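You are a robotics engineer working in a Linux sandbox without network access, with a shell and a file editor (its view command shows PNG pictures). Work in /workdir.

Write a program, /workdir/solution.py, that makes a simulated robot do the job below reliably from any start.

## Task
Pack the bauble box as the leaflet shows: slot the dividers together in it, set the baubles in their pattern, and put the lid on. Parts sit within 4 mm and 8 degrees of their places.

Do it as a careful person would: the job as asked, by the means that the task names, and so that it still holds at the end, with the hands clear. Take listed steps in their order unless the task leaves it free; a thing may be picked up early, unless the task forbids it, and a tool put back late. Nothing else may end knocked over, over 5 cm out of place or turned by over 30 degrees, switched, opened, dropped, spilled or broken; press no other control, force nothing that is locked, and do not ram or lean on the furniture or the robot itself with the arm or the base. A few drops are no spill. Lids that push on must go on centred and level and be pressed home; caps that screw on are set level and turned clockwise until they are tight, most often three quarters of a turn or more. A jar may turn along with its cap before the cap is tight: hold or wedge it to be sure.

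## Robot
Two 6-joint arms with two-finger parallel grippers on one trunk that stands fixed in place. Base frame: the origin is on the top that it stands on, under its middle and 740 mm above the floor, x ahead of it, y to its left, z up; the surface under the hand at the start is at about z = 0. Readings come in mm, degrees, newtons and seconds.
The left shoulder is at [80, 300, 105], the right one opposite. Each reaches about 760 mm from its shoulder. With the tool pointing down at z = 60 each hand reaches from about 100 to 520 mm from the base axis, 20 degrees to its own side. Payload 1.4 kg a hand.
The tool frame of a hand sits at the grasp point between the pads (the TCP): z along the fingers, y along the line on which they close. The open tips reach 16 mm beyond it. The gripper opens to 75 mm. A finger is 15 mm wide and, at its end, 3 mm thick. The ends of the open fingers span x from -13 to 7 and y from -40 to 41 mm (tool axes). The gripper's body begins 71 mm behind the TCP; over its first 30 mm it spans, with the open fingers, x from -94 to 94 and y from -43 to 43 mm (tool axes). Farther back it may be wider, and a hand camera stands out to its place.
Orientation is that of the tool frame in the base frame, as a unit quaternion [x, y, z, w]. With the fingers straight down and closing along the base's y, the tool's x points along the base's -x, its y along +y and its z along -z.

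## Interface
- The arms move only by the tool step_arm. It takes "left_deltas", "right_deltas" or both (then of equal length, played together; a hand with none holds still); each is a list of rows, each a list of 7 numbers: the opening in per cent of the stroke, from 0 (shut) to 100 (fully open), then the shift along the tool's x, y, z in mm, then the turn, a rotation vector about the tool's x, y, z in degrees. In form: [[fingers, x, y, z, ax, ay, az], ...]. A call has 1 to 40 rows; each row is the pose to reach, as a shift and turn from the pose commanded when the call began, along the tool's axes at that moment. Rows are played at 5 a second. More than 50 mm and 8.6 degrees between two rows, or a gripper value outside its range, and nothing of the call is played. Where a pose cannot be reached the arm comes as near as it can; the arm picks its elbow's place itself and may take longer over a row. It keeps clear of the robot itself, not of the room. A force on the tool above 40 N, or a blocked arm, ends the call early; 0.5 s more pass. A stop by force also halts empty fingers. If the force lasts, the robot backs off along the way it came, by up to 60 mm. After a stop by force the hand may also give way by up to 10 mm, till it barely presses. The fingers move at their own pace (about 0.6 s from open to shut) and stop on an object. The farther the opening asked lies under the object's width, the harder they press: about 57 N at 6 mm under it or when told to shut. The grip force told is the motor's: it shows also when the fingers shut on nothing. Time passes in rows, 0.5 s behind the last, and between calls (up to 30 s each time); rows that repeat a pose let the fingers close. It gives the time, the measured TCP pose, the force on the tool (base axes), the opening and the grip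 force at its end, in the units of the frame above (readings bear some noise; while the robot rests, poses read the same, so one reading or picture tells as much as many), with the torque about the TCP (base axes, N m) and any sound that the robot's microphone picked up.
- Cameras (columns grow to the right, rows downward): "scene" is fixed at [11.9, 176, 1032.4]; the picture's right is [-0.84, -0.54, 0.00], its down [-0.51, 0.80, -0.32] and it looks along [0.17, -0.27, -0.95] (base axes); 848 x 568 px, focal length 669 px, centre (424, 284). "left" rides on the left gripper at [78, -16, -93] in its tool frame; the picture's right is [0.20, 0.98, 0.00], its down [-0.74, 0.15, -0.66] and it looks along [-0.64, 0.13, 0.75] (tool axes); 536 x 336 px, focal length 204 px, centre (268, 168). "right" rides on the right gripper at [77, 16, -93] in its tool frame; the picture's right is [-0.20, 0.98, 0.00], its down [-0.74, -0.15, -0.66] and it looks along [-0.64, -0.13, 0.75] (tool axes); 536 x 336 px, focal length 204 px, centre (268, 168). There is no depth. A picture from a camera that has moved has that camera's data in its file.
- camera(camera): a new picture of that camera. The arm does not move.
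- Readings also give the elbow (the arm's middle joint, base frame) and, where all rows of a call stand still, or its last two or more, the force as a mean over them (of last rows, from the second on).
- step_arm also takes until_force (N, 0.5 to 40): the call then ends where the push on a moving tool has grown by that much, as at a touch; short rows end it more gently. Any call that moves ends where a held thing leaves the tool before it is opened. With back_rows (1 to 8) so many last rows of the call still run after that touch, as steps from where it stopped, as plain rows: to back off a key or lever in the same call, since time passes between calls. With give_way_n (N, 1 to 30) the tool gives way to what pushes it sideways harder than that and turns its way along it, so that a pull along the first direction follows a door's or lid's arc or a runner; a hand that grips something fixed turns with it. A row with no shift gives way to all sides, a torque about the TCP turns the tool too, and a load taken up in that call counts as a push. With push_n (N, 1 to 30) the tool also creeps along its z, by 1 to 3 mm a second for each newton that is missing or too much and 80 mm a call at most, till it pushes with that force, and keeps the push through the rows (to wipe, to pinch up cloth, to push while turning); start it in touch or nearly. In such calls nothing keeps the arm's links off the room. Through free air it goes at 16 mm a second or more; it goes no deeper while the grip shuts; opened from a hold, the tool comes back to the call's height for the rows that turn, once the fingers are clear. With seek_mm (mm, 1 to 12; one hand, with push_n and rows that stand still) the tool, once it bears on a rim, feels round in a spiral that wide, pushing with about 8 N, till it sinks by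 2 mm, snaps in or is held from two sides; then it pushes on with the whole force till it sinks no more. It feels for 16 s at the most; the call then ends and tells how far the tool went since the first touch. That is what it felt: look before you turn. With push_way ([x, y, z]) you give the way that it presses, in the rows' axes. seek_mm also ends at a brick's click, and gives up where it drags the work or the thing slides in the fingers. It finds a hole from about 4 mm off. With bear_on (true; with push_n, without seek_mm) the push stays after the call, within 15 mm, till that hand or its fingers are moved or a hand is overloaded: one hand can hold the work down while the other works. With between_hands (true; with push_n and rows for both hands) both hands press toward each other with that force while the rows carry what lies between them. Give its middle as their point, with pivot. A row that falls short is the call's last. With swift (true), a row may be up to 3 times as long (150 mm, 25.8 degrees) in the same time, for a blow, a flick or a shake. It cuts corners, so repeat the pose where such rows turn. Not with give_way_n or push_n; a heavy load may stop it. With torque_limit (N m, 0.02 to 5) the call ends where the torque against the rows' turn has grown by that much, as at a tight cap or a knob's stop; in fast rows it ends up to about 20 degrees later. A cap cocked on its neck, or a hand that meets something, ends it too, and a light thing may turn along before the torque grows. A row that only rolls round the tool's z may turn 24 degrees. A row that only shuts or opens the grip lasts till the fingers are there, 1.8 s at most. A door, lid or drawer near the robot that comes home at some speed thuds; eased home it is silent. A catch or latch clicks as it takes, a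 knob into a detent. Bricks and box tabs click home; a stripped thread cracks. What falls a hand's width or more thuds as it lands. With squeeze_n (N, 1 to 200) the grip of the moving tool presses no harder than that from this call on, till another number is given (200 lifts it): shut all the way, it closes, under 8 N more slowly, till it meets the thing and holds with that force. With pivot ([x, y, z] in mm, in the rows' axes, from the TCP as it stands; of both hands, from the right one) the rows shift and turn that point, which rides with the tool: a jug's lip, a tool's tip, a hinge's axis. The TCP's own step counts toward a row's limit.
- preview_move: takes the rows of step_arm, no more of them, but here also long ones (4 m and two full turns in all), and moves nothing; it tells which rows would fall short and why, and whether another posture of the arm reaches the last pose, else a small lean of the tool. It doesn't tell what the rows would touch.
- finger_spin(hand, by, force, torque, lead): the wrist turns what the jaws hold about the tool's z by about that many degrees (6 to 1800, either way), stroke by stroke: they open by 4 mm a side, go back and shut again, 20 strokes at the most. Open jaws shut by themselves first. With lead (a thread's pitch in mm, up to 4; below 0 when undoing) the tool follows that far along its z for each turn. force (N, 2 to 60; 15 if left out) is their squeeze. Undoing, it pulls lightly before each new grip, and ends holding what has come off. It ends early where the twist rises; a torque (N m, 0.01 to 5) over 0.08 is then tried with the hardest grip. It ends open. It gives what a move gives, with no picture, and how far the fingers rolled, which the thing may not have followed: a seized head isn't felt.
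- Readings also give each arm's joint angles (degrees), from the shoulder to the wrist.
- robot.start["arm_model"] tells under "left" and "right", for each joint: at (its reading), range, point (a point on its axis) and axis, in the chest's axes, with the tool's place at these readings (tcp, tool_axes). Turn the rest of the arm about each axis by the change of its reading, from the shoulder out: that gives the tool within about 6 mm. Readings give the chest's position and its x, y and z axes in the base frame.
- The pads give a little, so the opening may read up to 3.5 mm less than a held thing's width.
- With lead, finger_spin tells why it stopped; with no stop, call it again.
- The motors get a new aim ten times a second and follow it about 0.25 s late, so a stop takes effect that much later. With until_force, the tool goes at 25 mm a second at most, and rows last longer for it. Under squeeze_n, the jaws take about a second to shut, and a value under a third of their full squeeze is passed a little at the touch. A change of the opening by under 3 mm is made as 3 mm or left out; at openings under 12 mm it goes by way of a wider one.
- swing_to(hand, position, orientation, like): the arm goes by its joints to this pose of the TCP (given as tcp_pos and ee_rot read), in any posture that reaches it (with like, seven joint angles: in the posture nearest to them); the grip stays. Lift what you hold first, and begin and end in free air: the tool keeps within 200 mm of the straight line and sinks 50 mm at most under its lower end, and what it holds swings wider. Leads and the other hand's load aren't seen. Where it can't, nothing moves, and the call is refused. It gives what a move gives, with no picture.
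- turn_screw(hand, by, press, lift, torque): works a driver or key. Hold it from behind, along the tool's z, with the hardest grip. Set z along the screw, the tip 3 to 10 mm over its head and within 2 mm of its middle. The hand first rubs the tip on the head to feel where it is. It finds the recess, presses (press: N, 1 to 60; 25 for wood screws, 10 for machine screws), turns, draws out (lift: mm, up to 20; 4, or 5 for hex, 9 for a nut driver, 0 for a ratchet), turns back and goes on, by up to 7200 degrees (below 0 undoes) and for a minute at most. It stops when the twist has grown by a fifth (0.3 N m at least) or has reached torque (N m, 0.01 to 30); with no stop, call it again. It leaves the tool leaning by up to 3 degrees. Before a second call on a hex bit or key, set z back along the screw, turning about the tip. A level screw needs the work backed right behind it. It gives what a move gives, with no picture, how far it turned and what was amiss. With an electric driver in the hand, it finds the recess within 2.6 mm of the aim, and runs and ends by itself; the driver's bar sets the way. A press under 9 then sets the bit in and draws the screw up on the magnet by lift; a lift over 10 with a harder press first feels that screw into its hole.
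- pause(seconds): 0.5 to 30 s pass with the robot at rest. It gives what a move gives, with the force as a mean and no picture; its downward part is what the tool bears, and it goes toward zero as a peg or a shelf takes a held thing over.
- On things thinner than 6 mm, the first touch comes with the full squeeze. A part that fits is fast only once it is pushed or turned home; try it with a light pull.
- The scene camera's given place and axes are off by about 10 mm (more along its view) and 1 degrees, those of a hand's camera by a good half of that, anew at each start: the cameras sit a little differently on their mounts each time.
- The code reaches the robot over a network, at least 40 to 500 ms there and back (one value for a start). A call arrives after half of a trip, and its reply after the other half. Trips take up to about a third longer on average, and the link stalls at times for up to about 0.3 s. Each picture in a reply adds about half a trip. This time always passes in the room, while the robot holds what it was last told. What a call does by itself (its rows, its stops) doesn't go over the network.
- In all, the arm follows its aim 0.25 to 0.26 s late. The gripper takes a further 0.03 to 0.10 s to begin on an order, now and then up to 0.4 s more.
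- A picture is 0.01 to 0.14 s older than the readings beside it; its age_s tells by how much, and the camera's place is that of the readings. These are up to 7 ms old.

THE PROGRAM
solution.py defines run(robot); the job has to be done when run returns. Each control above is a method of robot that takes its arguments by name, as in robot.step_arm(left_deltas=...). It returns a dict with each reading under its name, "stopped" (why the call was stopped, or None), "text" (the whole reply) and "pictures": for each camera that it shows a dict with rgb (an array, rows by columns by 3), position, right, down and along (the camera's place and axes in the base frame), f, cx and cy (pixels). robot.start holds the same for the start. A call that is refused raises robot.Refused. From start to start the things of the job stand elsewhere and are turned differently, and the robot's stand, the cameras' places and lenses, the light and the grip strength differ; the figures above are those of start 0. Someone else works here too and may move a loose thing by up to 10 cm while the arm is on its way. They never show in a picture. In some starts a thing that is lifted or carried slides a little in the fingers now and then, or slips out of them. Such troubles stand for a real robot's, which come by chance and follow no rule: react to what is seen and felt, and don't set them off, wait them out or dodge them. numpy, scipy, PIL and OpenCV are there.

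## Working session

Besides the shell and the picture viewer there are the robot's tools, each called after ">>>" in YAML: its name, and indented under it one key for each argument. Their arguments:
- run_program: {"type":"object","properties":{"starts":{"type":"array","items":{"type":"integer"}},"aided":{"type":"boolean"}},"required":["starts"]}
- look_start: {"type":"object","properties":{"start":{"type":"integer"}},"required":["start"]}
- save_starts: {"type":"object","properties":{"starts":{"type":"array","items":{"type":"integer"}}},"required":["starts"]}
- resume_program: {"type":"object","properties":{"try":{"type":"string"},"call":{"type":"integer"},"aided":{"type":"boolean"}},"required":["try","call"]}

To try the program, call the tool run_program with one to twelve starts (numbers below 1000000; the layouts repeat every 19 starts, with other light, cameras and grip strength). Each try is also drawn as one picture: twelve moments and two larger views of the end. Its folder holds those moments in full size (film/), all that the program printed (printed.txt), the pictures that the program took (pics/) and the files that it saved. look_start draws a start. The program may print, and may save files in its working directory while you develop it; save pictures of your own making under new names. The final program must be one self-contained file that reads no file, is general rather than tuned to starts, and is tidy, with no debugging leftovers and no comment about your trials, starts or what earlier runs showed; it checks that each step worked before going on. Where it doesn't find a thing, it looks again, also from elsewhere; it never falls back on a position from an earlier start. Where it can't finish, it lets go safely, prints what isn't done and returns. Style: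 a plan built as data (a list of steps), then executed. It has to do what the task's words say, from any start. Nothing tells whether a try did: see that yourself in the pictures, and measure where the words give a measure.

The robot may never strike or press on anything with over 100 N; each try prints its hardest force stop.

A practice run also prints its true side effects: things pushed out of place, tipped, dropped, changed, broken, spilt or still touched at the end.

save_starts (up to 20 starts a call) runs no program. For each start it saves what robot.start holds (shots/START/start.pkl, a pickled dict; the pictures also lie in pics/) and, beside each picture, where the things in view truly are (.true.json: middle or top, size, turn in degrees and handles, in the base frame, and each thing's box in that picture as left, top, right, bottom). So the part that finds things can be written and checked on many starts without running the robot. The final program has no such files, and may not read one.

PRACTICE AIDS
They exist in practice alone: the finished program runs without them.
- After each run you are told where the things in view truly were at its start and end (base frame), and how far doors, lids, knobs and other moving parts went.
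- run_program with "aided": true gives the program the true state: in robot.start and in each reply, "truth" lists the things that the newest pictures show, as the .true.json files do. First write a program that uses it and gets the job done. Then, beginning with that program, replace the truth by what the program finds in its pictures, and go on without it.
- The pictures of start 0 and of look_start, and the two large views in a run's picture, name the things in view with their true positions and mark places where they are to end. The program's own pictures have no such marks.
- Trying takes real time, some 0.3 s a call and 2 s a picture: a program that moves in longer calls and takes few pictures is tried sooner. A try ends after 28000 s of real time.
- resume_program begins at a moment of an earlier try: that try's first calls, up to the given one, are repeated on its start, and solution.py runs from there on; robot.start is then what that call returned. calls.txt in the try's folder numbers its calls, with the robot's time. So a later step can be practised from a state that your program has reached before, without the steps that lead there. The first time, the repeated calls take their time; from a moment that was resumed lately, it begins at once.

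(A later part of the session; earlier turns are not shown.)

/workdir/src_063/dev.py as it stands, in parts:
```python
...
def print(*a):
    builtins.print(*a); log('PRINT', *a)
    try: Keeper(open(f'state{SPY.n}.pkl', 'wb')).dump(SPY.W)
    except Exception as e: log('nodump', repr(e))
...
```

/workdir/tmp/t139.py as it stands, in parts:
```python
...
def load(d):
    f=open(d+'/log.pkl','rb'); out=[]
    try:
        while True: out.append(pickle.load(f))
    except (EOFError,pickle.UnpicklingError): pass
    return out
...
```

View /workdir/runs/063_start347/film.png

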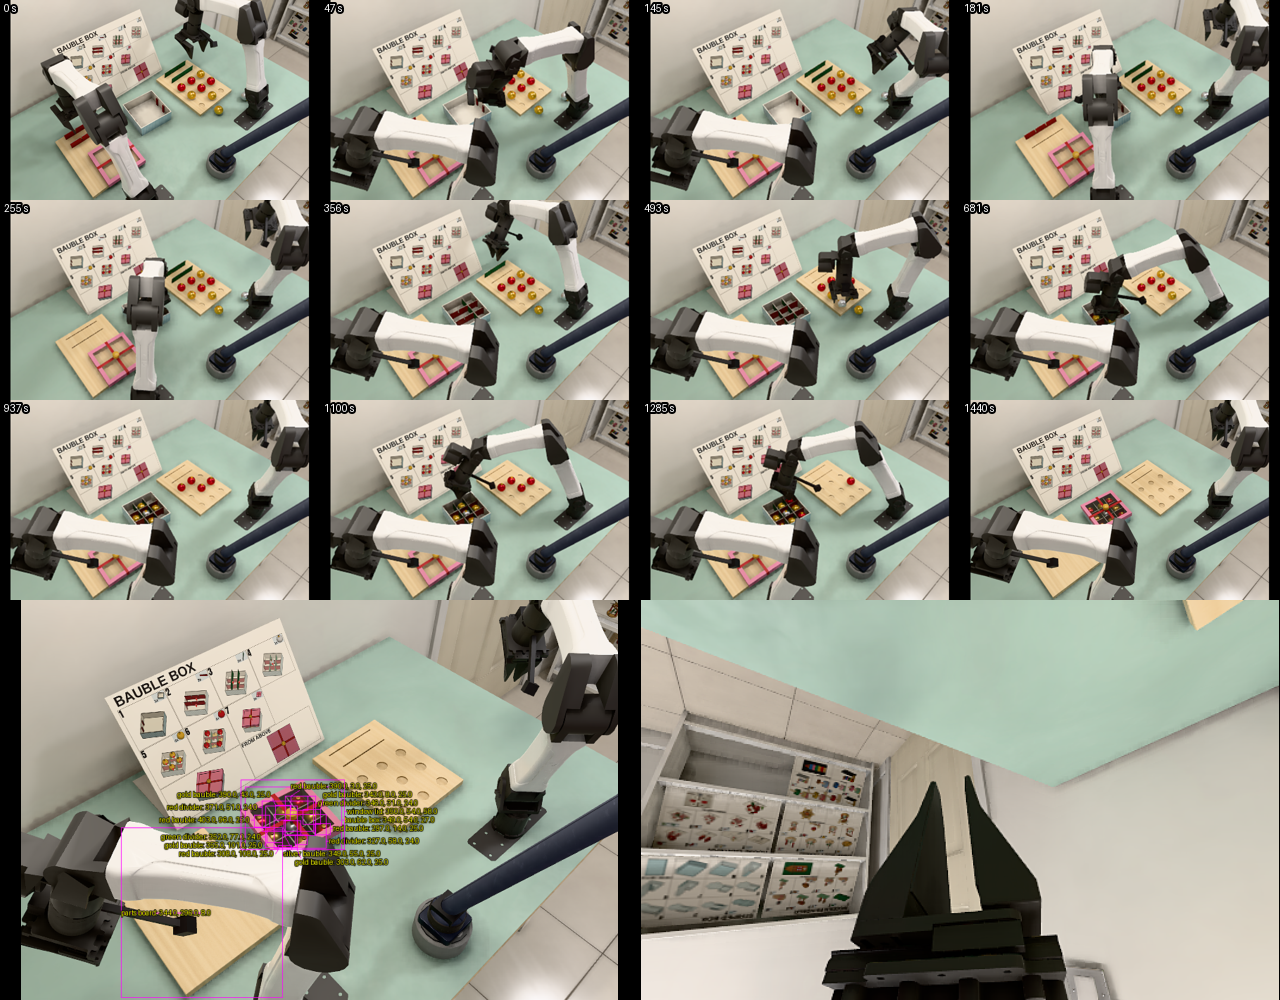

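```bash
cd /workdir; cat tmp/t120.py; awk '$2>700 && $2<1180' runs/063_start347/calls.txt | awk '{printf "%s:%s:%s ", $1,$2,substr($4,1,3)} END{print ""}'; ls runs/063_start347/pics | sed -n 1,6p
```

```text
import sys, glob, os, cv2, numpy as np
run = sys.argv[1]; want = eval(sys.argv[2]); cols = int(sys.argv[3]) if len(sys.argv) > 3 else 3
d = f'/workdir/runs/{run}'
cams = [l.split() for l in open(d + '/calls.txt') if 'camera' in l]
pics = sorted(p for p in glob.glob(d + '/pics/*.png') if not os.path.basename(p).startswith('000'))
tiles = []
for c, p in zip(cams, pics):
    if int(c[0]) in want:
        im = cv2.imread(p); cv2.putText(im, f'#{c[0]} {c[1]}s {os.path.basename(p)}', (5, 15), 0, 0.5, (0, 0, 255), 1); tiles.append(im)
while len(tiles) % cols: tiles.append(0 * tiles[0])
cv2.imwrite('s.png', np.vstack([np.hstack(tiles[i:i + cols]) for i in range(0, len(tiles), cols)]))
print(len(cams), len(pics))
319:700.2:ste 320:700.7:cam 321:703.4:ste 322:704.6:ste 323:705.8:ste 324:707.6:ste 325:709.4:ste 326:710.5:ste 327:711.0:cam 328:713.8:ste 329:717.1:ste 330:717.6:cam 331:719.9:ste 332:722.0:ste 333:723.5:ste 334:725.2:ste 335:727.2:pau 336:729.0:ste 337:733.2:ste 338:733.7:cam 339:736.9:ste 340:737.4:cam 341:741.1:ste 342:741.6:cam 343:746.3:ste 344:746.7:cam 345:749.4:ste 346:751.2:ste 347:752.9:ste 348:754.1:ste 349:754.5:cam 350:757.3:ste 351:761.2:ste 352:762.9:ste 353:764.1:ste 354:765.8:ste 355:770.0:ste 356:771.2:swi 357:774.7:ste 358:775.2:cam 359:778.1:ste 360:778.6:cam 361:781.6:ste 362:782.1:cam 363:786.7:ste 364:790.4:ste 365:790.8:cam 366:796.8:ste 367:797.3:cam 368:799.5:ste 369:800.6:ste 370:802.4:ste 371:803.6:ste 372:804.8:ste 373:807.8:ste 374:809.6:ste 375:813.5:ste 376:814.0:cam 377:819.3:ste 378:823.7:ste 379:824.1:cam 380:826.3:ste 381:827.6:ste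 382:829.4:ste 383:830.6:ste 384:831.8:ste 385:833.9:ste 386:835.9:ste 387:840.5:ste 388:841.0:cam 389:846.4:ste 390:846.8:cam 391:851.8:ste 392:852.2:cam 393:854.8:ste 394:855.3:cam 395:858.4:ste 396:858.9:cam 397:861.2:ste 398:863.0:ste 399:868.2:ste 400:870.1:ste 401:873.7:ste 402:874.2:cam 403:879.2:ste 404:883.8:ste 405:884.2:cam 406:886.4:ste 407:888.2:ste 408:889.4:ste 409:890.6:ste 410:892.8:ste 411:894.8:ste 412:899.5:ste 413:900.0:cam 414:903.1:ste 415:903.6:cam 416:907.9:ste 417:908.4:cam 418:912.2:ste 419:912.7:cam 420:914.9:ste 421:915.4:cam 422:918.6:ste 423:919.1:cam 424:921.0:ste 425:926.2:ste 426:928.1:ste 427:931.6:ste 428:932.1:cam 429:937.2:ste 430:941.6:ste 431:942.1:cam 432:944.2:ste 433:946.0:ste 434:947.2:ste 435:948.4:ste 436:950.6:ste 437:952.6:ste 438:957.4:ste 439:957.9:cam 440:962.0:ste 441:962.5:cam 442:968.4:ste 443:968.8:cam 444:971.0:ste 445:972.8:ste 446:973.9:ste 447:975.1:ste 448:977.4:ste 449:979.4:ste 450:984.1:ste 451:984.5:cam 452:987.7:ste 453:988.2:cam 454:994.9:ste 455:995.4:cam 456:997.6:ste 457:999.4:ste 458:1000.6:ste 459:1001.8:ste 460:1004.2:ste 461:1006.2:ste 462:1010.9:ste 463:1011.4:cam 464:1015.7:ste 465:1016.2:cam 466:1021.7:ste 467:1025.5:ste 468:1026.0:cam 469:1028.1:ste 470:1029.3:ste 471:1030.5:ste 472:1031.7:ste 473:1033.5:ste 474:1034.7:ste 475:1036.0:ste 476:1038.6:ste 477:1040.6:ste 478:1044.6:ste 479:1045.0:cam 480:1047.8:ste 481:1048.3:cam 482:1051.1:ste 483:1051.6:cam 484:1053.9:ste 485:1055.1:ste 486:1059.1:ste 487:1063.1:ste 488:1063.6:cam 489:1068.8:ste 490:1073.2:ste 491:1073.7:cam 492:1075.9:ste 493:1077.7:ste 494:1078.9:ste 495:1080.1:ste 496:1082.3:ste 497:1084.3:ste 498:1089.0:ste 499:1089.5:cam 500:1093.4:ste 501:1093.9:cam 502:1100.0:ste 503:1100.5:cam 504:1102.7:ste 505:1104.5:ste 506:1105.7:ste 507:1106.8:ste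 508:1109.2:ste 509:1111.2:ste 510:1115.7:ste 511:1116.2:cam 512:1119.3:ste 513:1119.8:cam 514:1124.0:ste 515:1124.5:cam 516:1127.9:ste 517:1128.4:cam 518:1131.0:ste 519:1131.5:cam 520:1134.6:ste 521:1135.0:cam 522:1137.3:ste 523:1142.5:ste 524:1144.3:ste 525:1147.8:ste 526:1148.2:cam 527:1151.1:ste 528:1151.6:cam 529:1154.5:ste 530:1155.0:cam 531:1158.2:ste 532:1158.7:cam 533:1165.3:ste 534:1168.5:ste 535:1169.0:cam 536:1171.7:ste 537:1173.5:ste 538:1174.7:ste 539:1175.8:ste 540:1177.1:ste 541:1178.3:ste 542:1179.5:ste 
000_left.json
000_left.png
000_right.json
000_right.png
000_scene.json
000_scene.png
```

```bash
cd /workdir/tmp; python3 t120.py 063_start347 "[344,349,358,360,365,367,376,379,388,390,392,394]" 3
```

```text
162 162
```

View /workdir/tmp/s.png

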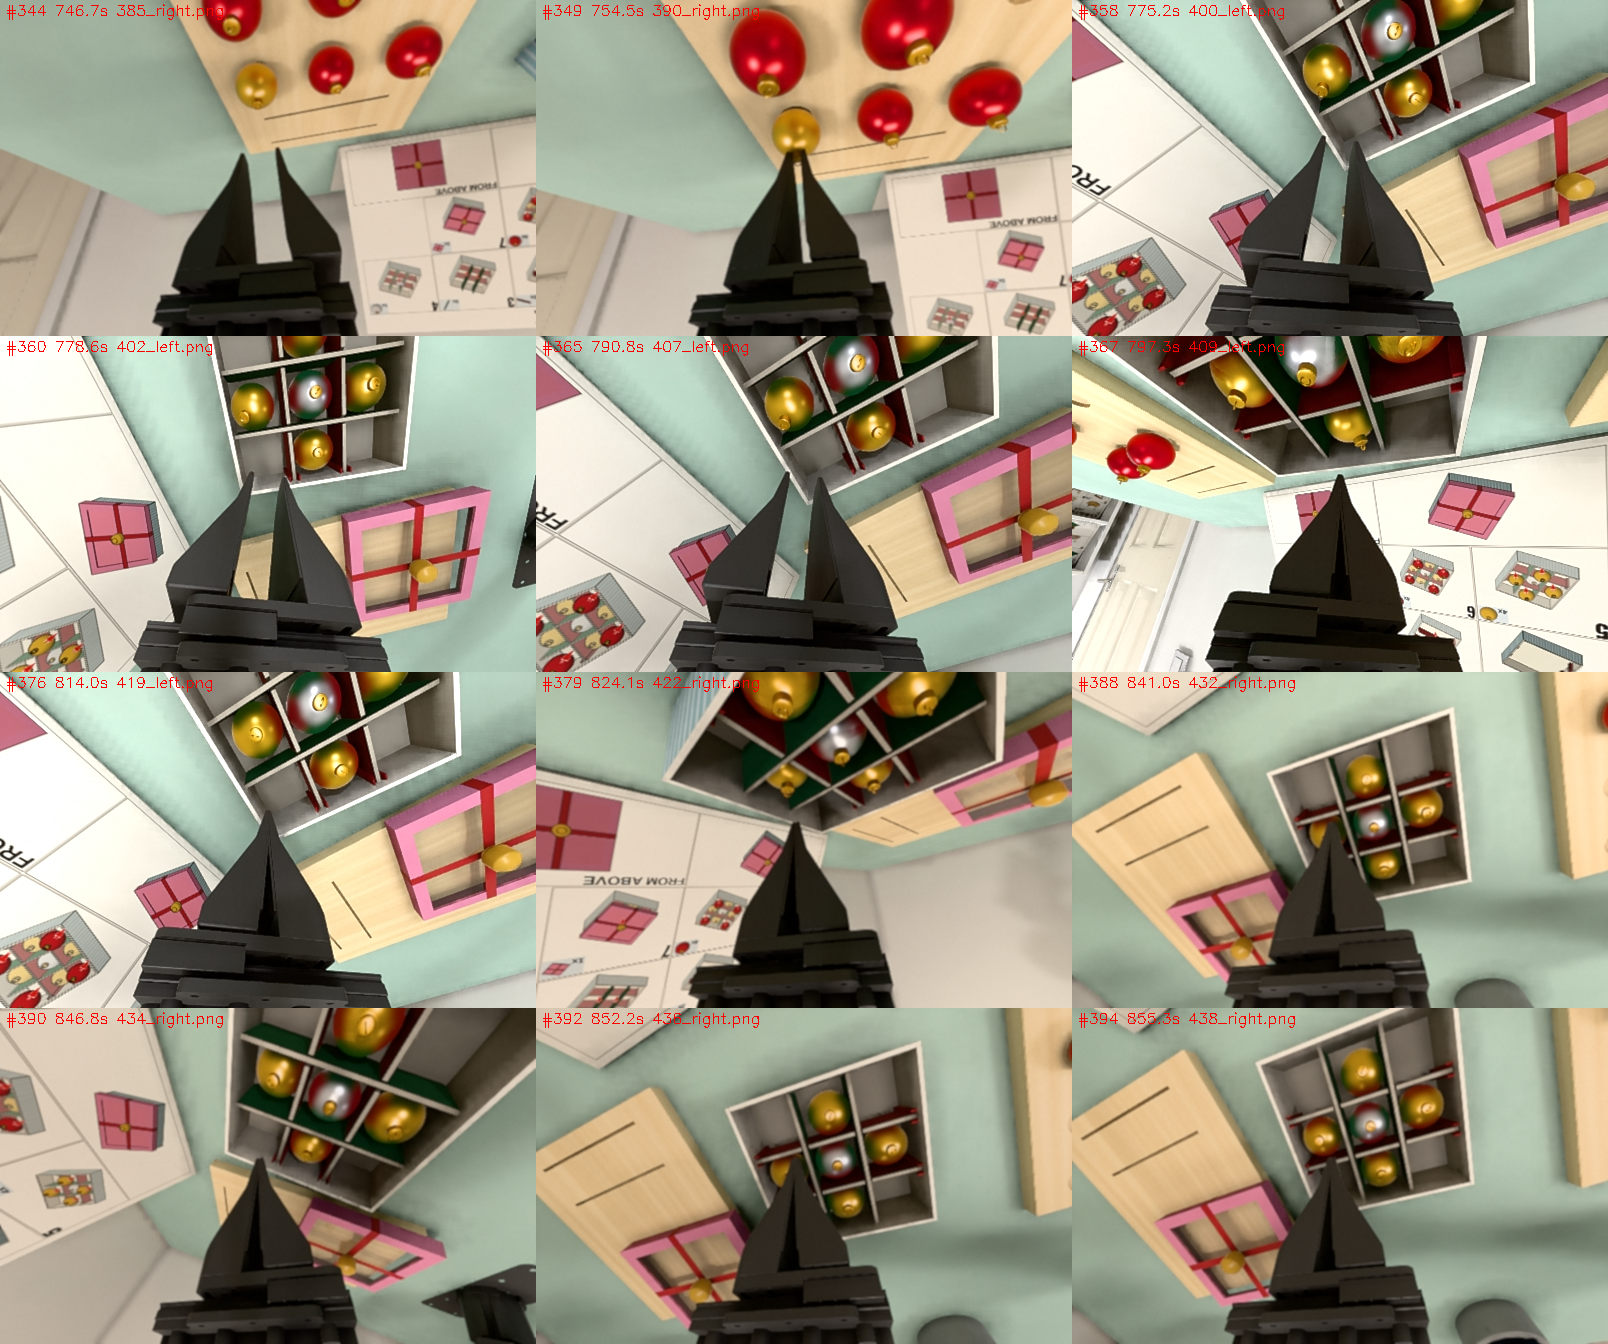

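```bash
cd /workdir/tmp; cat > t131.py <<'E'
import sys, glob, os, cv2, json, numpy as np
run = sys.argv[1]; lo, hi = eval(sys.argv[2]); c = np.array(eval(sys.argv[3]), float); cols = 8
d = f'/workdir/runs/{run}'
cams = [l.split() for l in open(d + '/calls.txt') if 'camera' in l]
pics = sorted((p for p in glob.glob(d + '/pics/*.png') if not os.path.basename(p).startswith('000')), key=lambda p: int(os.path.basename(p).split('_')[0]))
tiles = []
for cam, p in zip(cams, pics):
    if lo <= int(cam[0]) <= hi:
        im = cv2.imread(p); j = json.load(open(p.replace('.png', '.json')))
        if not tiles: print(j)
        P, R, D, A = (np.array(j[k]) for k in ('position', 'right', 'down', 'along'))
        g = np.linspace(-50, 50, 200); X = np.dstack([c[0] - g[:, None] + 0 * g, c[1] - g[None] + 0 * g[:, None], np.full((200, 200), c[2])]) - P
        z = X @ A; t = cv2.remap(im, np.float32(j['cx'] + j['f'] * (X @ R) / z), np.float32(j['cy'] + j['f'] * (X @ D) / z), cv2.INTER_CUBIC)
        s = (c - P) / np.linalg.norm(c - P)
        cv2.putText(t, f'#{cam[0]} {os.path.basename(p).split("_")[1][0]} {np.degrees(np.arccos(-s[2])):.0f}', (5, 15), 0, 0.5, (255, 255, 0), 1); tiles.append(t)
while len(tiles) % cols: tiles.append(0 * tiles[0])
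cv2.imwrite('s.png', np.vstack([np.hstack(tiles[i:i + cols]) for i in range(0, len(tiles), cols)]))
E
python3 t131.py 063_start347 "(358,521)" "(392,46,35)"
```

```text
{'position': [383.9, 34.4, 199.5], 'right': [-0.8254, 0.5637, 0.0292], 'down': [0.498, 0.703, 0.5077], 'along': [0.2657, 0.4337, -0.861], 'f': 204.5, 'cx': 268.0, 'cy': 168.0, 'age_s': 0.042}
```

View /workdir/tmp/s.png

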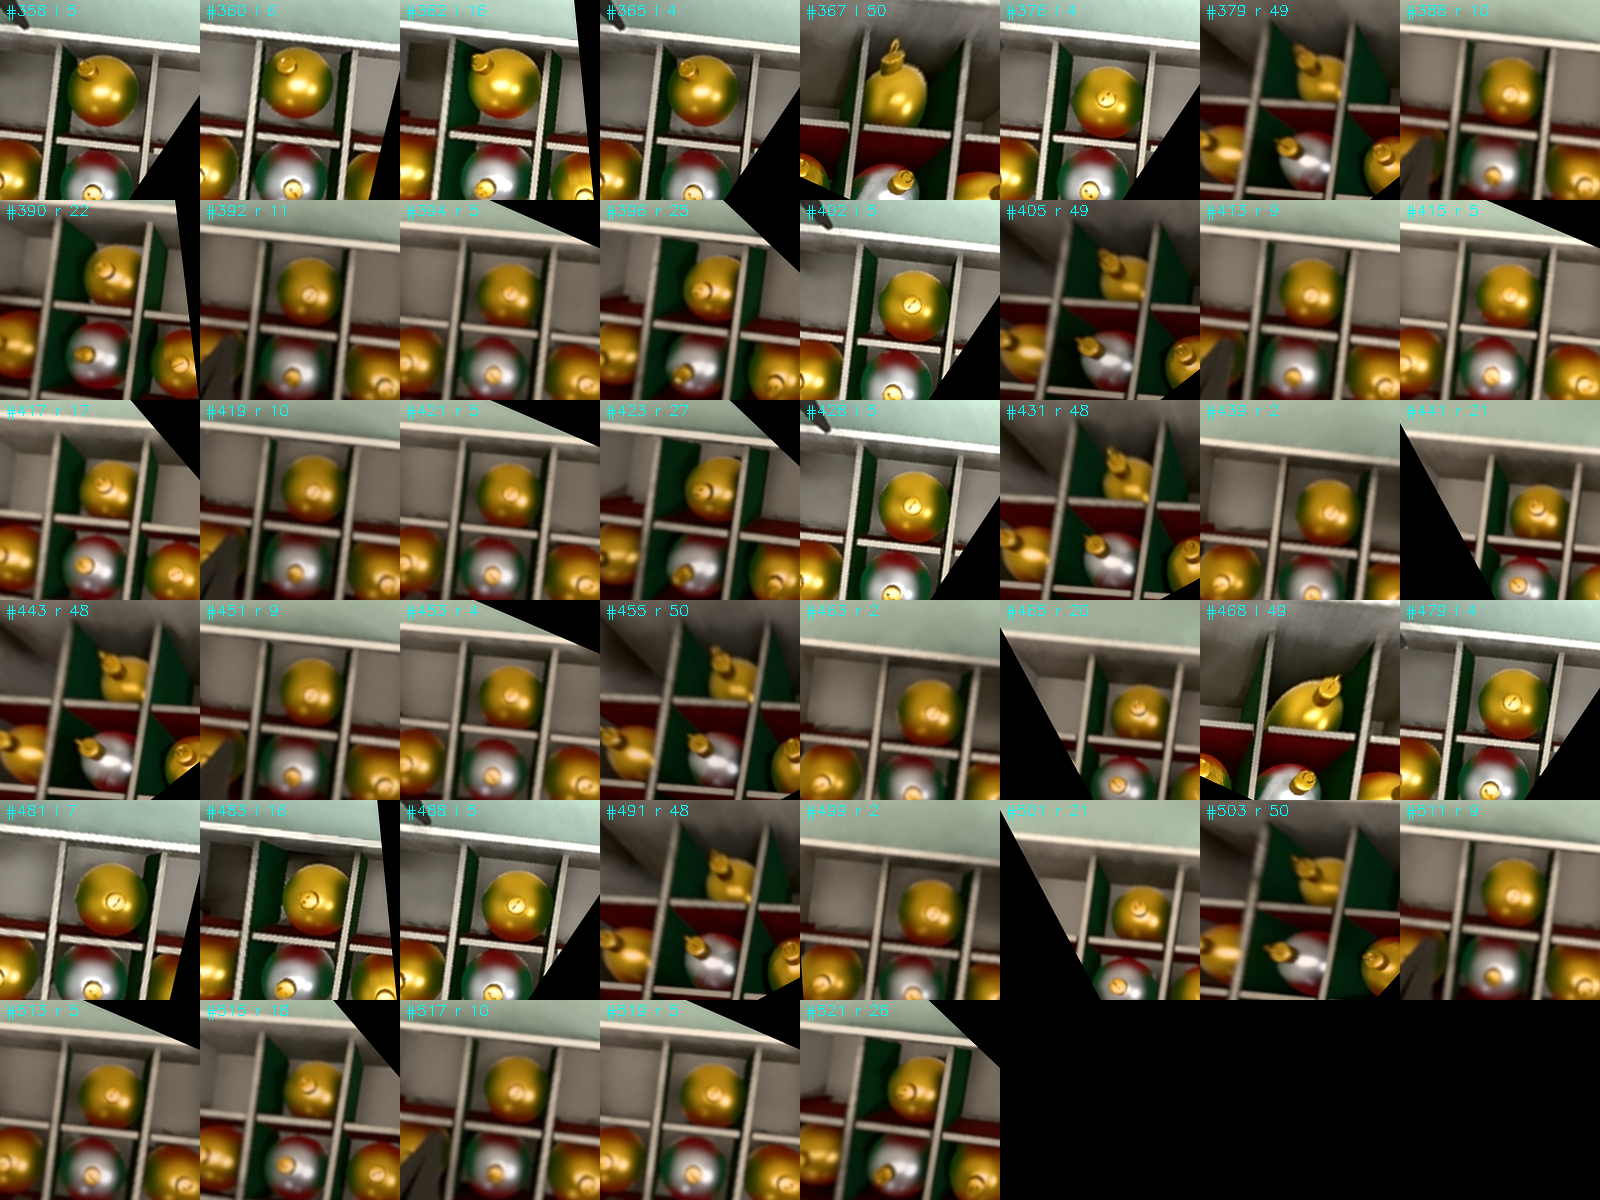

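```bash
cd /workdir; cat src/bauble.py; grep -n "class View" -A48 src/view.py; grep -n "def fit_box" -A22 src/box.py; grep -n "def cell" -B12 -A12 src/world.py; cat tmp/lib.py | head -30
```

```text
# Seeing the baubles.

BALL, CAP_MIDDLE, CAP_RIMS = 18.0, 21.5, ((23.5, 4.5, 2.4), (18.0, 5.0, 1.6))
ON_TABLE, IN_DIMPLE, IN_BOX, PERCHED = 18.0, 30.0, 22.0, (52.0, 68.0)
LOOKS = {"silver": 18.8, "gold": 18.5, "red": 18.3}


class Sphere:
    """A ball's outline fitted in a picture; its distance comes from the outline's size.

    A silver ball mirrors the ground at its rim, and a gold one the walls of its cell, so faint, sharp edges of the
    expected size count for them.
    """

    def __init__(self, view, guess, colour, reach=0.4, hidden=None, boxed=False):
        self.view, self.colour, self.boxed = view, colour, boxed
        self.mirror = colour == "silver" or (colour == "gold" and boxed)
        seen, radius = apply(inverse(view.pose), guess), LOOKS["silver" if self.mirror else colour]
        way, size = unit(seen), radius / np.sqrt(max(seen @ seen - radius ** 2, 1.0))
        ring = rz(np.arange(0.0, 360.0, 6.0))[:, :2, 0]
        for span in (reach, 0.12):
            axes = turn_onto(way)
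            pixel = way[2] ** 1.5 / (view.f * size)
            span = max(span, 2.5 * pixel)
            steps = np.linspace(1 - span, 1 + span, 2 * int(span / max(0.5 * pixel, 0.012)) + 1)
            strength, sight = self.edges(axes, size, ring, steps, pixel)
            if hidden is not None:
                sight = sight & ~hidden(guess + (radius + 0.5) * ring @ (view.pose[:3, :3] @ axes).T[:2])
                strength = strength * sight[:, None]
            shift, grown, on_edge = self.circle(strength, ring, steps, span, pixel)
            way, size = unit(axes @ np.r_[size * shift, 1.0]), size * grown
        self.sight, self.support = sight.mean(), on_edge.sum() / max(sight.sum(), 1)
        self.ray, distance = view.pose[:3, :3] @ way, radius * np.sqrt(1 + size ** -2.0)
        self.doubt = distance * np.hypot(0.25 * pixel, 0.006) / max(self.sight * self.support, 0.1)
        self.centre = self.free = view.pose[:3, 3] + distance * self.ray
        inner = np.multiply.outer([0.15, 0.3, 0.45, 0.6, 0.75], size * ring)
        pixels = view.pixels(np.dstack([inner, np.ones(inner.shape[:2])]) @ turn_onto(way).T)
        clear, light = view.clear(pixels), sample(view.soft, pixels).min(axis=2)
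        self.filled = (sample(view.shade(colour), pixels) * clear)[2::2].sum() / max(clear[2::2].sum(), 30)
        self.filled += 0.12 * self.mirror
        self.dull = self.mirror and (light * clear).max() < 1.22 * max(np.median(light), 0.76 * view.level)

    def edges(self, axes, size, ring, steps, pixel):
        """Strength of the outline along each spoke, and which spokes are in sight."""
        def spots(radii):
            flat = size * ring[:, None, :] * radii[None, :, None]
            return self.view.pixels(np.concatenate([flat, np.ones_like(flat[..., :1])], axis=2) @ axes.T)

        view, inner, outer = self.view, spots(steps - 0.8 * pixel), spots(steps + 0.8 * pixel)
        change = (sample(view.soft, outer) - sample(view.soft, inner)) / view.level
        shade = view.shade(self.colour)
        within, beyond = sample(shade, spots(steps - 2.5 * pixel)), sample(shade, spots(steps + 2.5 * pixel))
        if self.mirror:
            slow = median_filter(change, (1, 2 * int(3.0 * pixel / (steps[1] - steps[0])) + 1, 1), mode="mirror")
            change = uniform_filter1d(change - 0.75 * slow, 3, axis=0, mode="wrap")
            strength = 4.0 * np.linalg.norm(change, axis=2) * (1.0 - 0.7 * beyond)
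        else:
            strength = np.linalg.norm(change - 0.7 * change.mean(axis=2, keepdims=True), axis=2)
            strength *= (1.0 + within - beyond) * (0.3 + 0.7 * np.minimum(2 * within, 1.0))
        sight = view.clear(outer)
        return strength * sight, sight[:, len(steps) // 2]

    def circle(self, strength, ring, steps, span, pixel):
        """The circle that runs along most edges: its shift and size, and the spokes that bear it out."""
        index, pitch = np.arange(len(ring)), steps[1] - steps[0]
        shifts, sizes = (17, np.linspace(-0.1, 0.1, 3)) if self.mirror else (11, np.linspace(-0.4, 0.4, 7))
        tries = span * grid(*[np.linspace(-0.75, 0.75, shifts)] * 2, sizes).T
        basis = np.c_[ring, np.ones(len(ring))]
        width = 2 * int(0.075 * span / pitch) + 1
        votes = cv2.dilate(np.minimum(strength, 0.2).astype(np.float32), np.ones((1, width), np.uint8))
        spots = np.rint((tries @ basis.T + span) / pitch).astype(int)
        total = (votes[index, np.clip(spots, 0, len(steps) - 1)] * (spots >= 0) * (spots < len(steps))).sum(axis=1)
        best = tries[np.argmax(total * (1 - 0.1 * np.sum(tries ** 2, axis=1) / span ** 2))]
        for window in (max(0.2 * span, 1.5 * pixel), 1.5 * pixel, 1.2 * pixel):
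            near = np.abs(steps - 1 - (basis @ best)[:, None]) <= window + pitch
            peak = np.clip(np.argmax(strength * near, axis=1), 1, len(steps) - 2)
            before, top, after = (strength[index, peak + k] for k in (-1, 0, 1))
            found = steps[peak] - 1 + 0.5 * pitch * np.clip((after - before) / (2 * top - before - after + 1e-6), -1, 1)
            good = (top > 0.04) & (top >= before) & (top >= after)
            for _ in range(3):
                weight = good * np.minimum(top, 0.2) / (1 + ((found - basis @ best) / (0.5 * window)) ** 2) ** 2
                best = best + np.linalg.solve(basis.T @ (basis * weight[:, None]) + 0.01 * np.eye(3),
                                              basis.T @ (weight * (found - basis @ best)))
        return best[:2], 1 + best[2], good & (np.abs(found - basis @ best) < max(0.7 * pixel, 0.025))

    def at_height(self, z, doubt=1.0):
        """Its centre, with the distance weighed against a known height."""
        along = (z - self.free[2]) / min(self.ray[2], -0.05)
        return self.free + self.ray * along * self.doubt ** 2 / (self.doubt ** 2 + (doubt / self.ray[2]) ** 2)

    def sound(self, low, high):
        """Whether this looks like a bauble that rests between these heights."""
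        slack = 4.0 + 3.0 * self.doubt * abs(self.ray[2])
        return (self.sight > 0.45 and self.support > 0.55 and self.filled > 0.5 and self.doubt < 25.0
                and low - slack < self.free[2] < high + slack)


def find_spheres(view, colour, allowed, heights=(ON_TABLE, IN_DIMPLE)):
    """All baubles of a colour in a picture, within the allowed cells of the map and between two heights."""
    laid, _ = view.from_above(view.shade(colour), np.mean(heights))
    distance = CELL * np.hypot(*np.meshgrid(*[np.arange(-12, 13)] * 2))
    disc, ring = np.float32(distance < 15), np.float32(np.abs(distance - 31) < 4)
    score, found = cv2.filter2D(laid, -1, disc / disc.sum() - 0.7 * ring / ring.sum()) * allowed, []
    for _ in range(16):
        cell = np.unravel_index(np.argmax(score), score.shape)
        if score[cell] < 0.38:
            break
        score[np.linalg.norm(MAP - MAP[cell], axis=2) < 22] = 0.0
        sphere = Sphere(view, np.r_[MAP[cell], np.mean(heights)], colour)
        new = all(angle_between(sphere.ray, other.ray) > 1.5 for other in found)
        if new and sphere.sound(*heights) and not sphere.dull:
            found.append(sphere)
    return found


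def cap_axes(count=6000):
    """Evenly spread ways that the cap of a resting bauble can point."""
    z = np.linspace(1.0, -0.58, count)
    return rz(137.508 * np.arange(count))[:, :, 0] * np.sqrt(1 - z ** 2)[:, None] + z[:, None] * UP


CAP_AXES = cap_axes()


def blurred(image, width):
    return cv2.GaussianBlur(np.float32(image), (0, 0), width)


def fine_detail(light, where):
    """How much sharp detail that runs in no one direction lies around each pixel; highlights and edges have little."""
    sharp = blurred(light, 1.0)
    for _ in range(2):
        sharp = sharp - blurred(sharp, 1.7)
    down, right = np.gradient(sharp)
    mean, directed = blurred((down ** 2 + right ** 2) * where, 5.0), (down + 1j * right) ** 2 * where
    return np.sqrt(np.maximum(mean - 1.1 * np.hypot(blurred(directed.real, 5.0), blurred(directed.imag, 5.0)), 0.0))


def cap_evidence(sphere, reach):
    """How much the picture speaks for a cap at each of CAP_AXES: by its colour or detail, and by its two rims."""
    view, seen = sphere.view, apply(inverse(sphere.view.pose), sphere.centre)
    distance, axes = np.linalg.norm(seen), turn_onto(seen)
    spots = np.stack(np.meshgrid(*[np.arange(-34.0, 34.1, 0.5)] * 2), axis=2)
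    pixels = view.pixels(np.dstack([spots, np.full(spots.shape[:2], distance)]) @ axes.T)
    radii = np.linalg.norm(spots, axis=2)
    sight = cv2.erode(np.float32(view.clear(pixels)), np.ones((7, 7), np.uint8)) * (radii < reach)
    beyond = radii - LOOKS[sphere.colour]
    yellow, warm = -sample(view.blue, pixels), sample(view.warm, pixels)
    light, golden = np.log(sample(view.grey, pixels) + 20.0), ramp(-warm, -0.8, -0.55) * ramp(warm, -0.2, -0.05)
    if sphere.colour == "gold":
        detail = fine_detail(light, sight * ramp(yellow, 0.25, 0.45) * golden)
        front = 1.3 * (detail / max(detail[beyond < 7.0].max(), 0.007)) ** 2 - 0.3 * blurred(sight, 6.0)
        back = front * ramp(beyond, -3.0, 1.0)
    else:
        inner = ramp(yellow, *((0.15, 0.35) if sphere.colour == "red" or sphere.boxed else (0.25, 0.5))) * golden
        ground = np.percentile(yellow[np.abs(beyond - 10.0) < 3.0], 70)
        outer = ramp(yellow - max(ground, 0.1), 0.1, 0.35) * golden * (beyond > 1.0)
        lone = 1.0 - ramp(cv2.filter2D(np.float32(outer * (beyond > 9.5)), -1, disc(24)), 0.03, 0.12)
        outer = (1.6 * outer * lone - 0.15 * (beyond > 1.0)) * sight
        front, back = (cv2.filter2D(np.float32(part), -1, disc(12))
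                       for part in (outer + (1.7 * inner - 0.6) * sight * (beyond <= 1.0), outer))

    def at(image, points):
        return sample(np.float32(image), (points[..., :2] * distance / (distance + points[..., 2:]) + 34.0) * 2.0)

    ways = CAP_AXES @ view.pose[:3, :3] @ axes
    facing = ramp(-ways[:, 2], -0.25, 0.15)
    evidence = facing * at(front, CAP_MIDDLE * ways) + (1.0 - facing) * at(back, CAP_MIDDLE * ways)
    across = unit(np.cross(ways, [0.0, 1.0, 0.001]))
    ring = rz(np.arange(0.0, 360.0, 18.0))[:, :2, 0] @ np.stack([across, np.cross(ways, across)], axis=1)
    along = np.exp(2j * np.angle(np.cross(ways[:, None], ring) @ [1, 1j, 0]))
    down, right = np.gradient(blurred(light, 0.7) - blurred(light, 3.0))
    runs = (down - 1j * right) ** 2 / (down ** 2 + right ** 2 + 0.02 ** 2) * sight
    rims = sum(weight * at(blurred(part(runs), 0.8), height * ways[:, None] + radius * ring) * part(along)
               for height, radius, weight in CAP_RIMS for part in (np.real, np.imag)).mean(axis=1)
    return evidence + rims * ramp(-ways[:, 2], 0.3, 0.6) * ramp(evidence, 0.0, 0.4)


def disc(radius):
    shape = cv2.getStructuringElement(cv2.MORPH_ELLIPSE, (2 * radius + 1,) * 2).astype(np.float32)
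    return shape / shape.sum()


def best_axis(evidence):
    top = evidence.max()
    near = CAP_AXES @ CAP_AXES[np.argmax(evidence)] > 0.9
    return unit(np.maximum(evidence - top + 0.1 * max(top, 0.1), 0.0) * near @ CAP_AXES)


DIMPLE = 14.0


def empty_dimple(view, guess):
    """The centre of a bauble in the dimple near the guess, if that is seen and is empty; else None."""
    spots = guess[:2] + np.stack(np.meshgrid(*[np.arange(-30.0, 31.0)] * 2, indexing="ij"), axis=2)
    pixels = view.project(np.dstack([spots, np.full(spots.shape[:2], BOARD_TOP)]))
    light = cv2.GaussianBlur(np.log(sample(view.rgb.min(axis=2), pixels) + 20.0), (0, 0), 0.8)
    wood = np.float32(sample(np.maximum(view.shade("wood"), view.glare), pixels) * view.clear(pixels))
    slope = np.gradient(light)[0] + 1j * np.gradient(light)[1]
    doubled = slope ** 2 / (np.abs(slope) ** 2 + 0.012 ** 2)
    offsets = np.arange(-17, 18)[:, None] + 1j * np.arange(-17, 18)
    ring = np.maximum(1.0 - np.abs(np.abs(offsets) - DIMPLE) / 1.8, 0.0)
    ring = ring / ring.sum() * np.exp(2j * np.angle(offsets))
    score = sum(cv2.filter2D(np.float32(part(doubled)), -1, np.float32(part(ring))) for part in (np.real, np.imag))
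    score *= (cv2.filter2D(wood, -1, disc(17)) > 0.8) & (np.linalg.norm(spots - guess[:2], axis=2) < 9)
    return np.r_[spots[score == score.max()][0], IN_DIMPLE] if score.max() > 0.22 else None


def occupant(view, centre, hidden):
    """The colour of the bauble in a cell of the box, if the picture shows one there."""
    pixels = view.project(centre + grid(range(-9, 10, 2), range(-9, 10, 2), (0,)).T)
    sight = view.clear(pixels) & ~hidden(view.on_plane(pixels, BOX_FLOOR + 0.5))
    if sight.mean() < 0.8:
        return None
    for colour in ("red", "gold"):
        if sample(view.shade(colour), pixels)[sight].mean() > 0.5:
            return colour
    steep = angle_between(view.pose[:3, 3] - centre, UP) < 22.0
    return "silver" if steep and np.log(sample(view.top, pixels)[sight] + 10.0).std() > 0.22 else None
39:class View:
40-    """One picture, with its camera."""
41-
42-    def __init__(self, picture, balance, opening):
43-        raw = np.asarray(picture["rgb"], np.float32)
44-        self.rgb, self.glare = balance.correct(raw), np.float32(raw[..., 0] > 248)
45-        self.pose, self.opening = picture_pose(picture), opening
46-        self.f = float(picture["f"])
47-        self.centre = np.array([picture["cx"] - 0.5, picture["cy"] - 0.5])
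48-        self.height, self.width = self.rgb.shape[:2]
49-        self.soft = cv2.GaussianBlur(self.rgb, (0, 0), 0.7)
50-        r, g, b = np.moveaxis(self.soft + 6.0, 2, 0)
51-        self.warm, self.blue, self.top = np.log(r / g), np.log(b / g), self.soft.max(axis=2)
52-        self.table = (np.hypot(self.warm + 0.135, self.blue + 0.07) < 0.075) & (self.top > 45)
53-        self.level = float(np.percentile(g[self.table], 70)) if self.table.sum() > 500 else 180.0
54-        self.grey, self.rosy = self.rgb @ np.float32([0.4, 0.5, 0.1]), self.rgb @ np.float32([0.5, -1.0, 0.5])
55-        self.maps = {}
56-
57-    def shade(self, name):
58-        """How much each pixel looks like the named colour, from 0 to 1."""
59-        if name not in self.maps:
60-            warm, blue, light = self.warm, self.blue, self.top / self.level
61-            self.maps[name] = {
62-                "red": lambda: ramp(warm, 0.55, 0.95) * ramp(blue, -0.9, -0.6),
63-                "green": lambda: ramp(-warm, 0.25, 0.45) * ramp(-blue, 0.15, 0.35),
64-                "gold": lambda: ramp(-blue, 0.6, 0.9) * ramp(-warm, -0.9, -0.65) * ramp(warm, -0.25, -0.1),
65-                "silver": lambda: ramp(light, 0.36, 0.48) * ramp(blue, -0.085, -0.045) * ramp(warm, -0.115, -0.075)
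66-                * ramp(-warm, -0.14, -0.08) * ramp(-blue, -0.16, -0.1),
67-                "wood": lambda: ramp(warm, 0.0, 0.05) * ramp(-warm, -0.35, -0.25) * ramp(-blue, 0.14, 0.2)
68-                * ramp(blue, -0.65, -0.5),
69-                "pink": lambda: ramp(warm + 0.24 * self.glare, 0.2, 0.32) * ramp(-warm, -1.0, -0.8)
70-                * ramp(blue, 0.02, 0.1),
71-                "pale": lambda: ramp(light, 0.55, 0.8) * ramp(blue, -0.26, -0.18) * ramp(warm, -0.11, -0.04)
72-                * ramp(-warm, -0.3, -0.2),
73-                "plain": lambda: ramp(light, 0.25, 0.4) * ramp(blue, -0.24, -0.17) * ramp(warm, -0.09, -0.03)
74-                * ramp(-warm, -0.3, -0.2),
75-                "black": lambda: ramp(-light, -0.5, -0.38) * ramp(-np.hypot(warm, blue), -0.55, -0.4),
76-            }[name]().astype(np.float32)
77-        return self.maps[name]
78-
79-    def pixels(self, points):
80-        """Pixels of points given in the camera's frame."""
81-        points = np.asarray(points, float)
82-        return self.centre + self.f * points[..., :2] / np.maximum(points[..., 2:], 0.01)
83-
84-    def rays(self, pixels):
85-        flat = (np.asarray(pixels, float) - self.centre) / self.f
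86-        rays = np.concatenate([flat, np.ones_like(flat[..., :1])], axis=-1)
87-        return rays / np.linalg.norm(rays, axis=-1, keepdims=True)
55:def fit_box(view, guess, rough, reaches, divided=False):
56-    """The box near a guess, or None. A rough view's own pose is not yet calibrated."""
57-    edges, blocks = top_edges(BOX_HALF - 1.5, BOX_HEIGHT, "plain" if divided else "pale", 1.0), ()
58-    if divided:
59-        edges, blocks = edges + top_edges(LANE, BOX_FLOOR + DIVIDER_HEIGHT, "plain", 0.5), wall_blocks()
60-    spread = [6, 6, 10, 30, 30, 20] if rough else [0.2, 0.2, 10, 30, 30, 0.6]
61-    fit = Fit(view, inverse(view.pose) @ guess, edges, spread, reaches, view.covered(), blocks, glare=0.3)
62-    sides = fit.hits.reshape(-1, 4, 2).sum(axis=2) >= 10
63-    if fit.support < (0.65 if rough else 0.6 if divided else 0.45) or fit.hits.sum() < 70:
64-        return None
65-    if sides[0].sum() < (3 if rough else 1) or not sides[:, 0::2].any() or not sides[:, 1::2].any():
66-        return None
67-    level = angle_between(fit.place[:3, 2], UP) < (12 if rough else 2.5)
68-    return fit if level and abs(fit.place[2, 3]) < (45 if rough else 6) else None
69-
70-
71-def find_box(view, rough=False):
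72-    """Searches the whole picture for the box."""
73-    inside = np.minimum(view.shade("plain") + 0.6 * (view.shade("red") + view.shade("green") + view.shade("gold")), 1)
74-    fits = []
75-    for rise in (0, -22, 22) if rough else (0,):
76-        for square in find_squares(view, inside, BOX_HEIGHT + rise, BOX_HALF, 14.0):
77-            fits.append(fit_box(view, moved(square, -BOX_HEIGHT * UP), rough, (18, 8, 3, 2)))
68-            if step.kind is Divider:
69-                corners = apply(step.place, Divider.CORNERS)
70-                blocks.append([corners.min(axis=0), corners.max(axis=0)])
71-        return lambda points: shadowed(apply(back, points), apply(back, view.pose[:3, 3]), blocks)
72-
73-    def in_box(self, place):
74-        return np.abs(apply(inverse(self.box), place)[:2]).max() < BOX_INNER and place[2] < 45.0
75-
76-    def strays(self):
77-        """The loose parts that lie in the box or on it."""
78-        return [thing for thing in self.loose if np.abs(apply(inverse(self.box), thing.place)[:2]).max() < BOX_HALF + 4]
79-
80:    def cell(self, place):
81-        """Where a bauble belongs in the cell of the box that is nearest to a place."""
82-        steps = np.round(apply(inverse(self.box), place)[:2] / CELLS)
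83-        return apply(self.box, np.r_[CELLS * steps, IN_BOX])
84-
85-    def lies_at(self, thing, step):
86-        return np.linalg.norm(thing.place - apply(self.box, step.place[:3, 3])) < 15.0
87-
88-    def held(self):
89-        """The grasp of the hand that holds a part, if one does."""
90-        return self.arms["left"].held or self.arms["right"].held
91-
92-    def rest_height(self, place):
import pickle,json,glob,os,sys
for _f in open('/workdir/src/ORDER').read().split():
    if os.path.exists(f'/workdir/src/{_f}'): exec(compile(open(f'/workdir/src/{_f}').read(),_f,'exec'))
from sheet import sheet
np.set_printoptions(precision=2,suppress=True,linewidth=200)
def start(i): return pickle.load(open(f'/workdir/shots/{i}/start.pkl','rb'))
def truth(i,c='scene'): return json.load(open(f'/workdir/shots/{i}/pics/000_{c}.true.json'))['things']
def loadlog(r,name='log'):
    f=open(glob.glob(f'/workdir/runs/{r:03d}_*/{name}.pkl')[0],'rb'); out=[]
    try:
        while True: out.append(pickle.load(f))
    except (EOFError,pickle.UnpicklingError): pass
    out=out[0] if isinstance(out[0],list) else out
    if name=='log':
        B={c:Balance() for c in ('left','right','scene')}
        for e in out: e['bal']=B[e['cam']]
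    return out
from oldbal import Old
def vw(e,bal=None):
    v=View(e['pic'],bal or e.get('bal') or Old(),e.get('opening') or 75.); v.pose=e['camera']; v.tool=e['tool']; return v
def bgr(v,s=1): return cv2.resize(np.clip(v.rgb[...,::-1],0,255).astype(np.uint8),None,fx=s,fy=s,interpolation=cv2.INTER_CUBIC)
def dots(im,px,s=1,col=(0,255,255),r=1):
    for p in np.reshape(px,(-1,2)):
        if abs(p).max()<3000: cv2.circle(im,(int(round(((p[0]+.5)*s-.5)*16)),int(round(((p[1]+.5)*s-.5)*16))),r*16,col,-1,cv2.LINE_AA,4)
def label(im,t): cv2.putText(im,str(t),(4,im.shape[0]-6),0,.55,(0,255,255),2); return im
```

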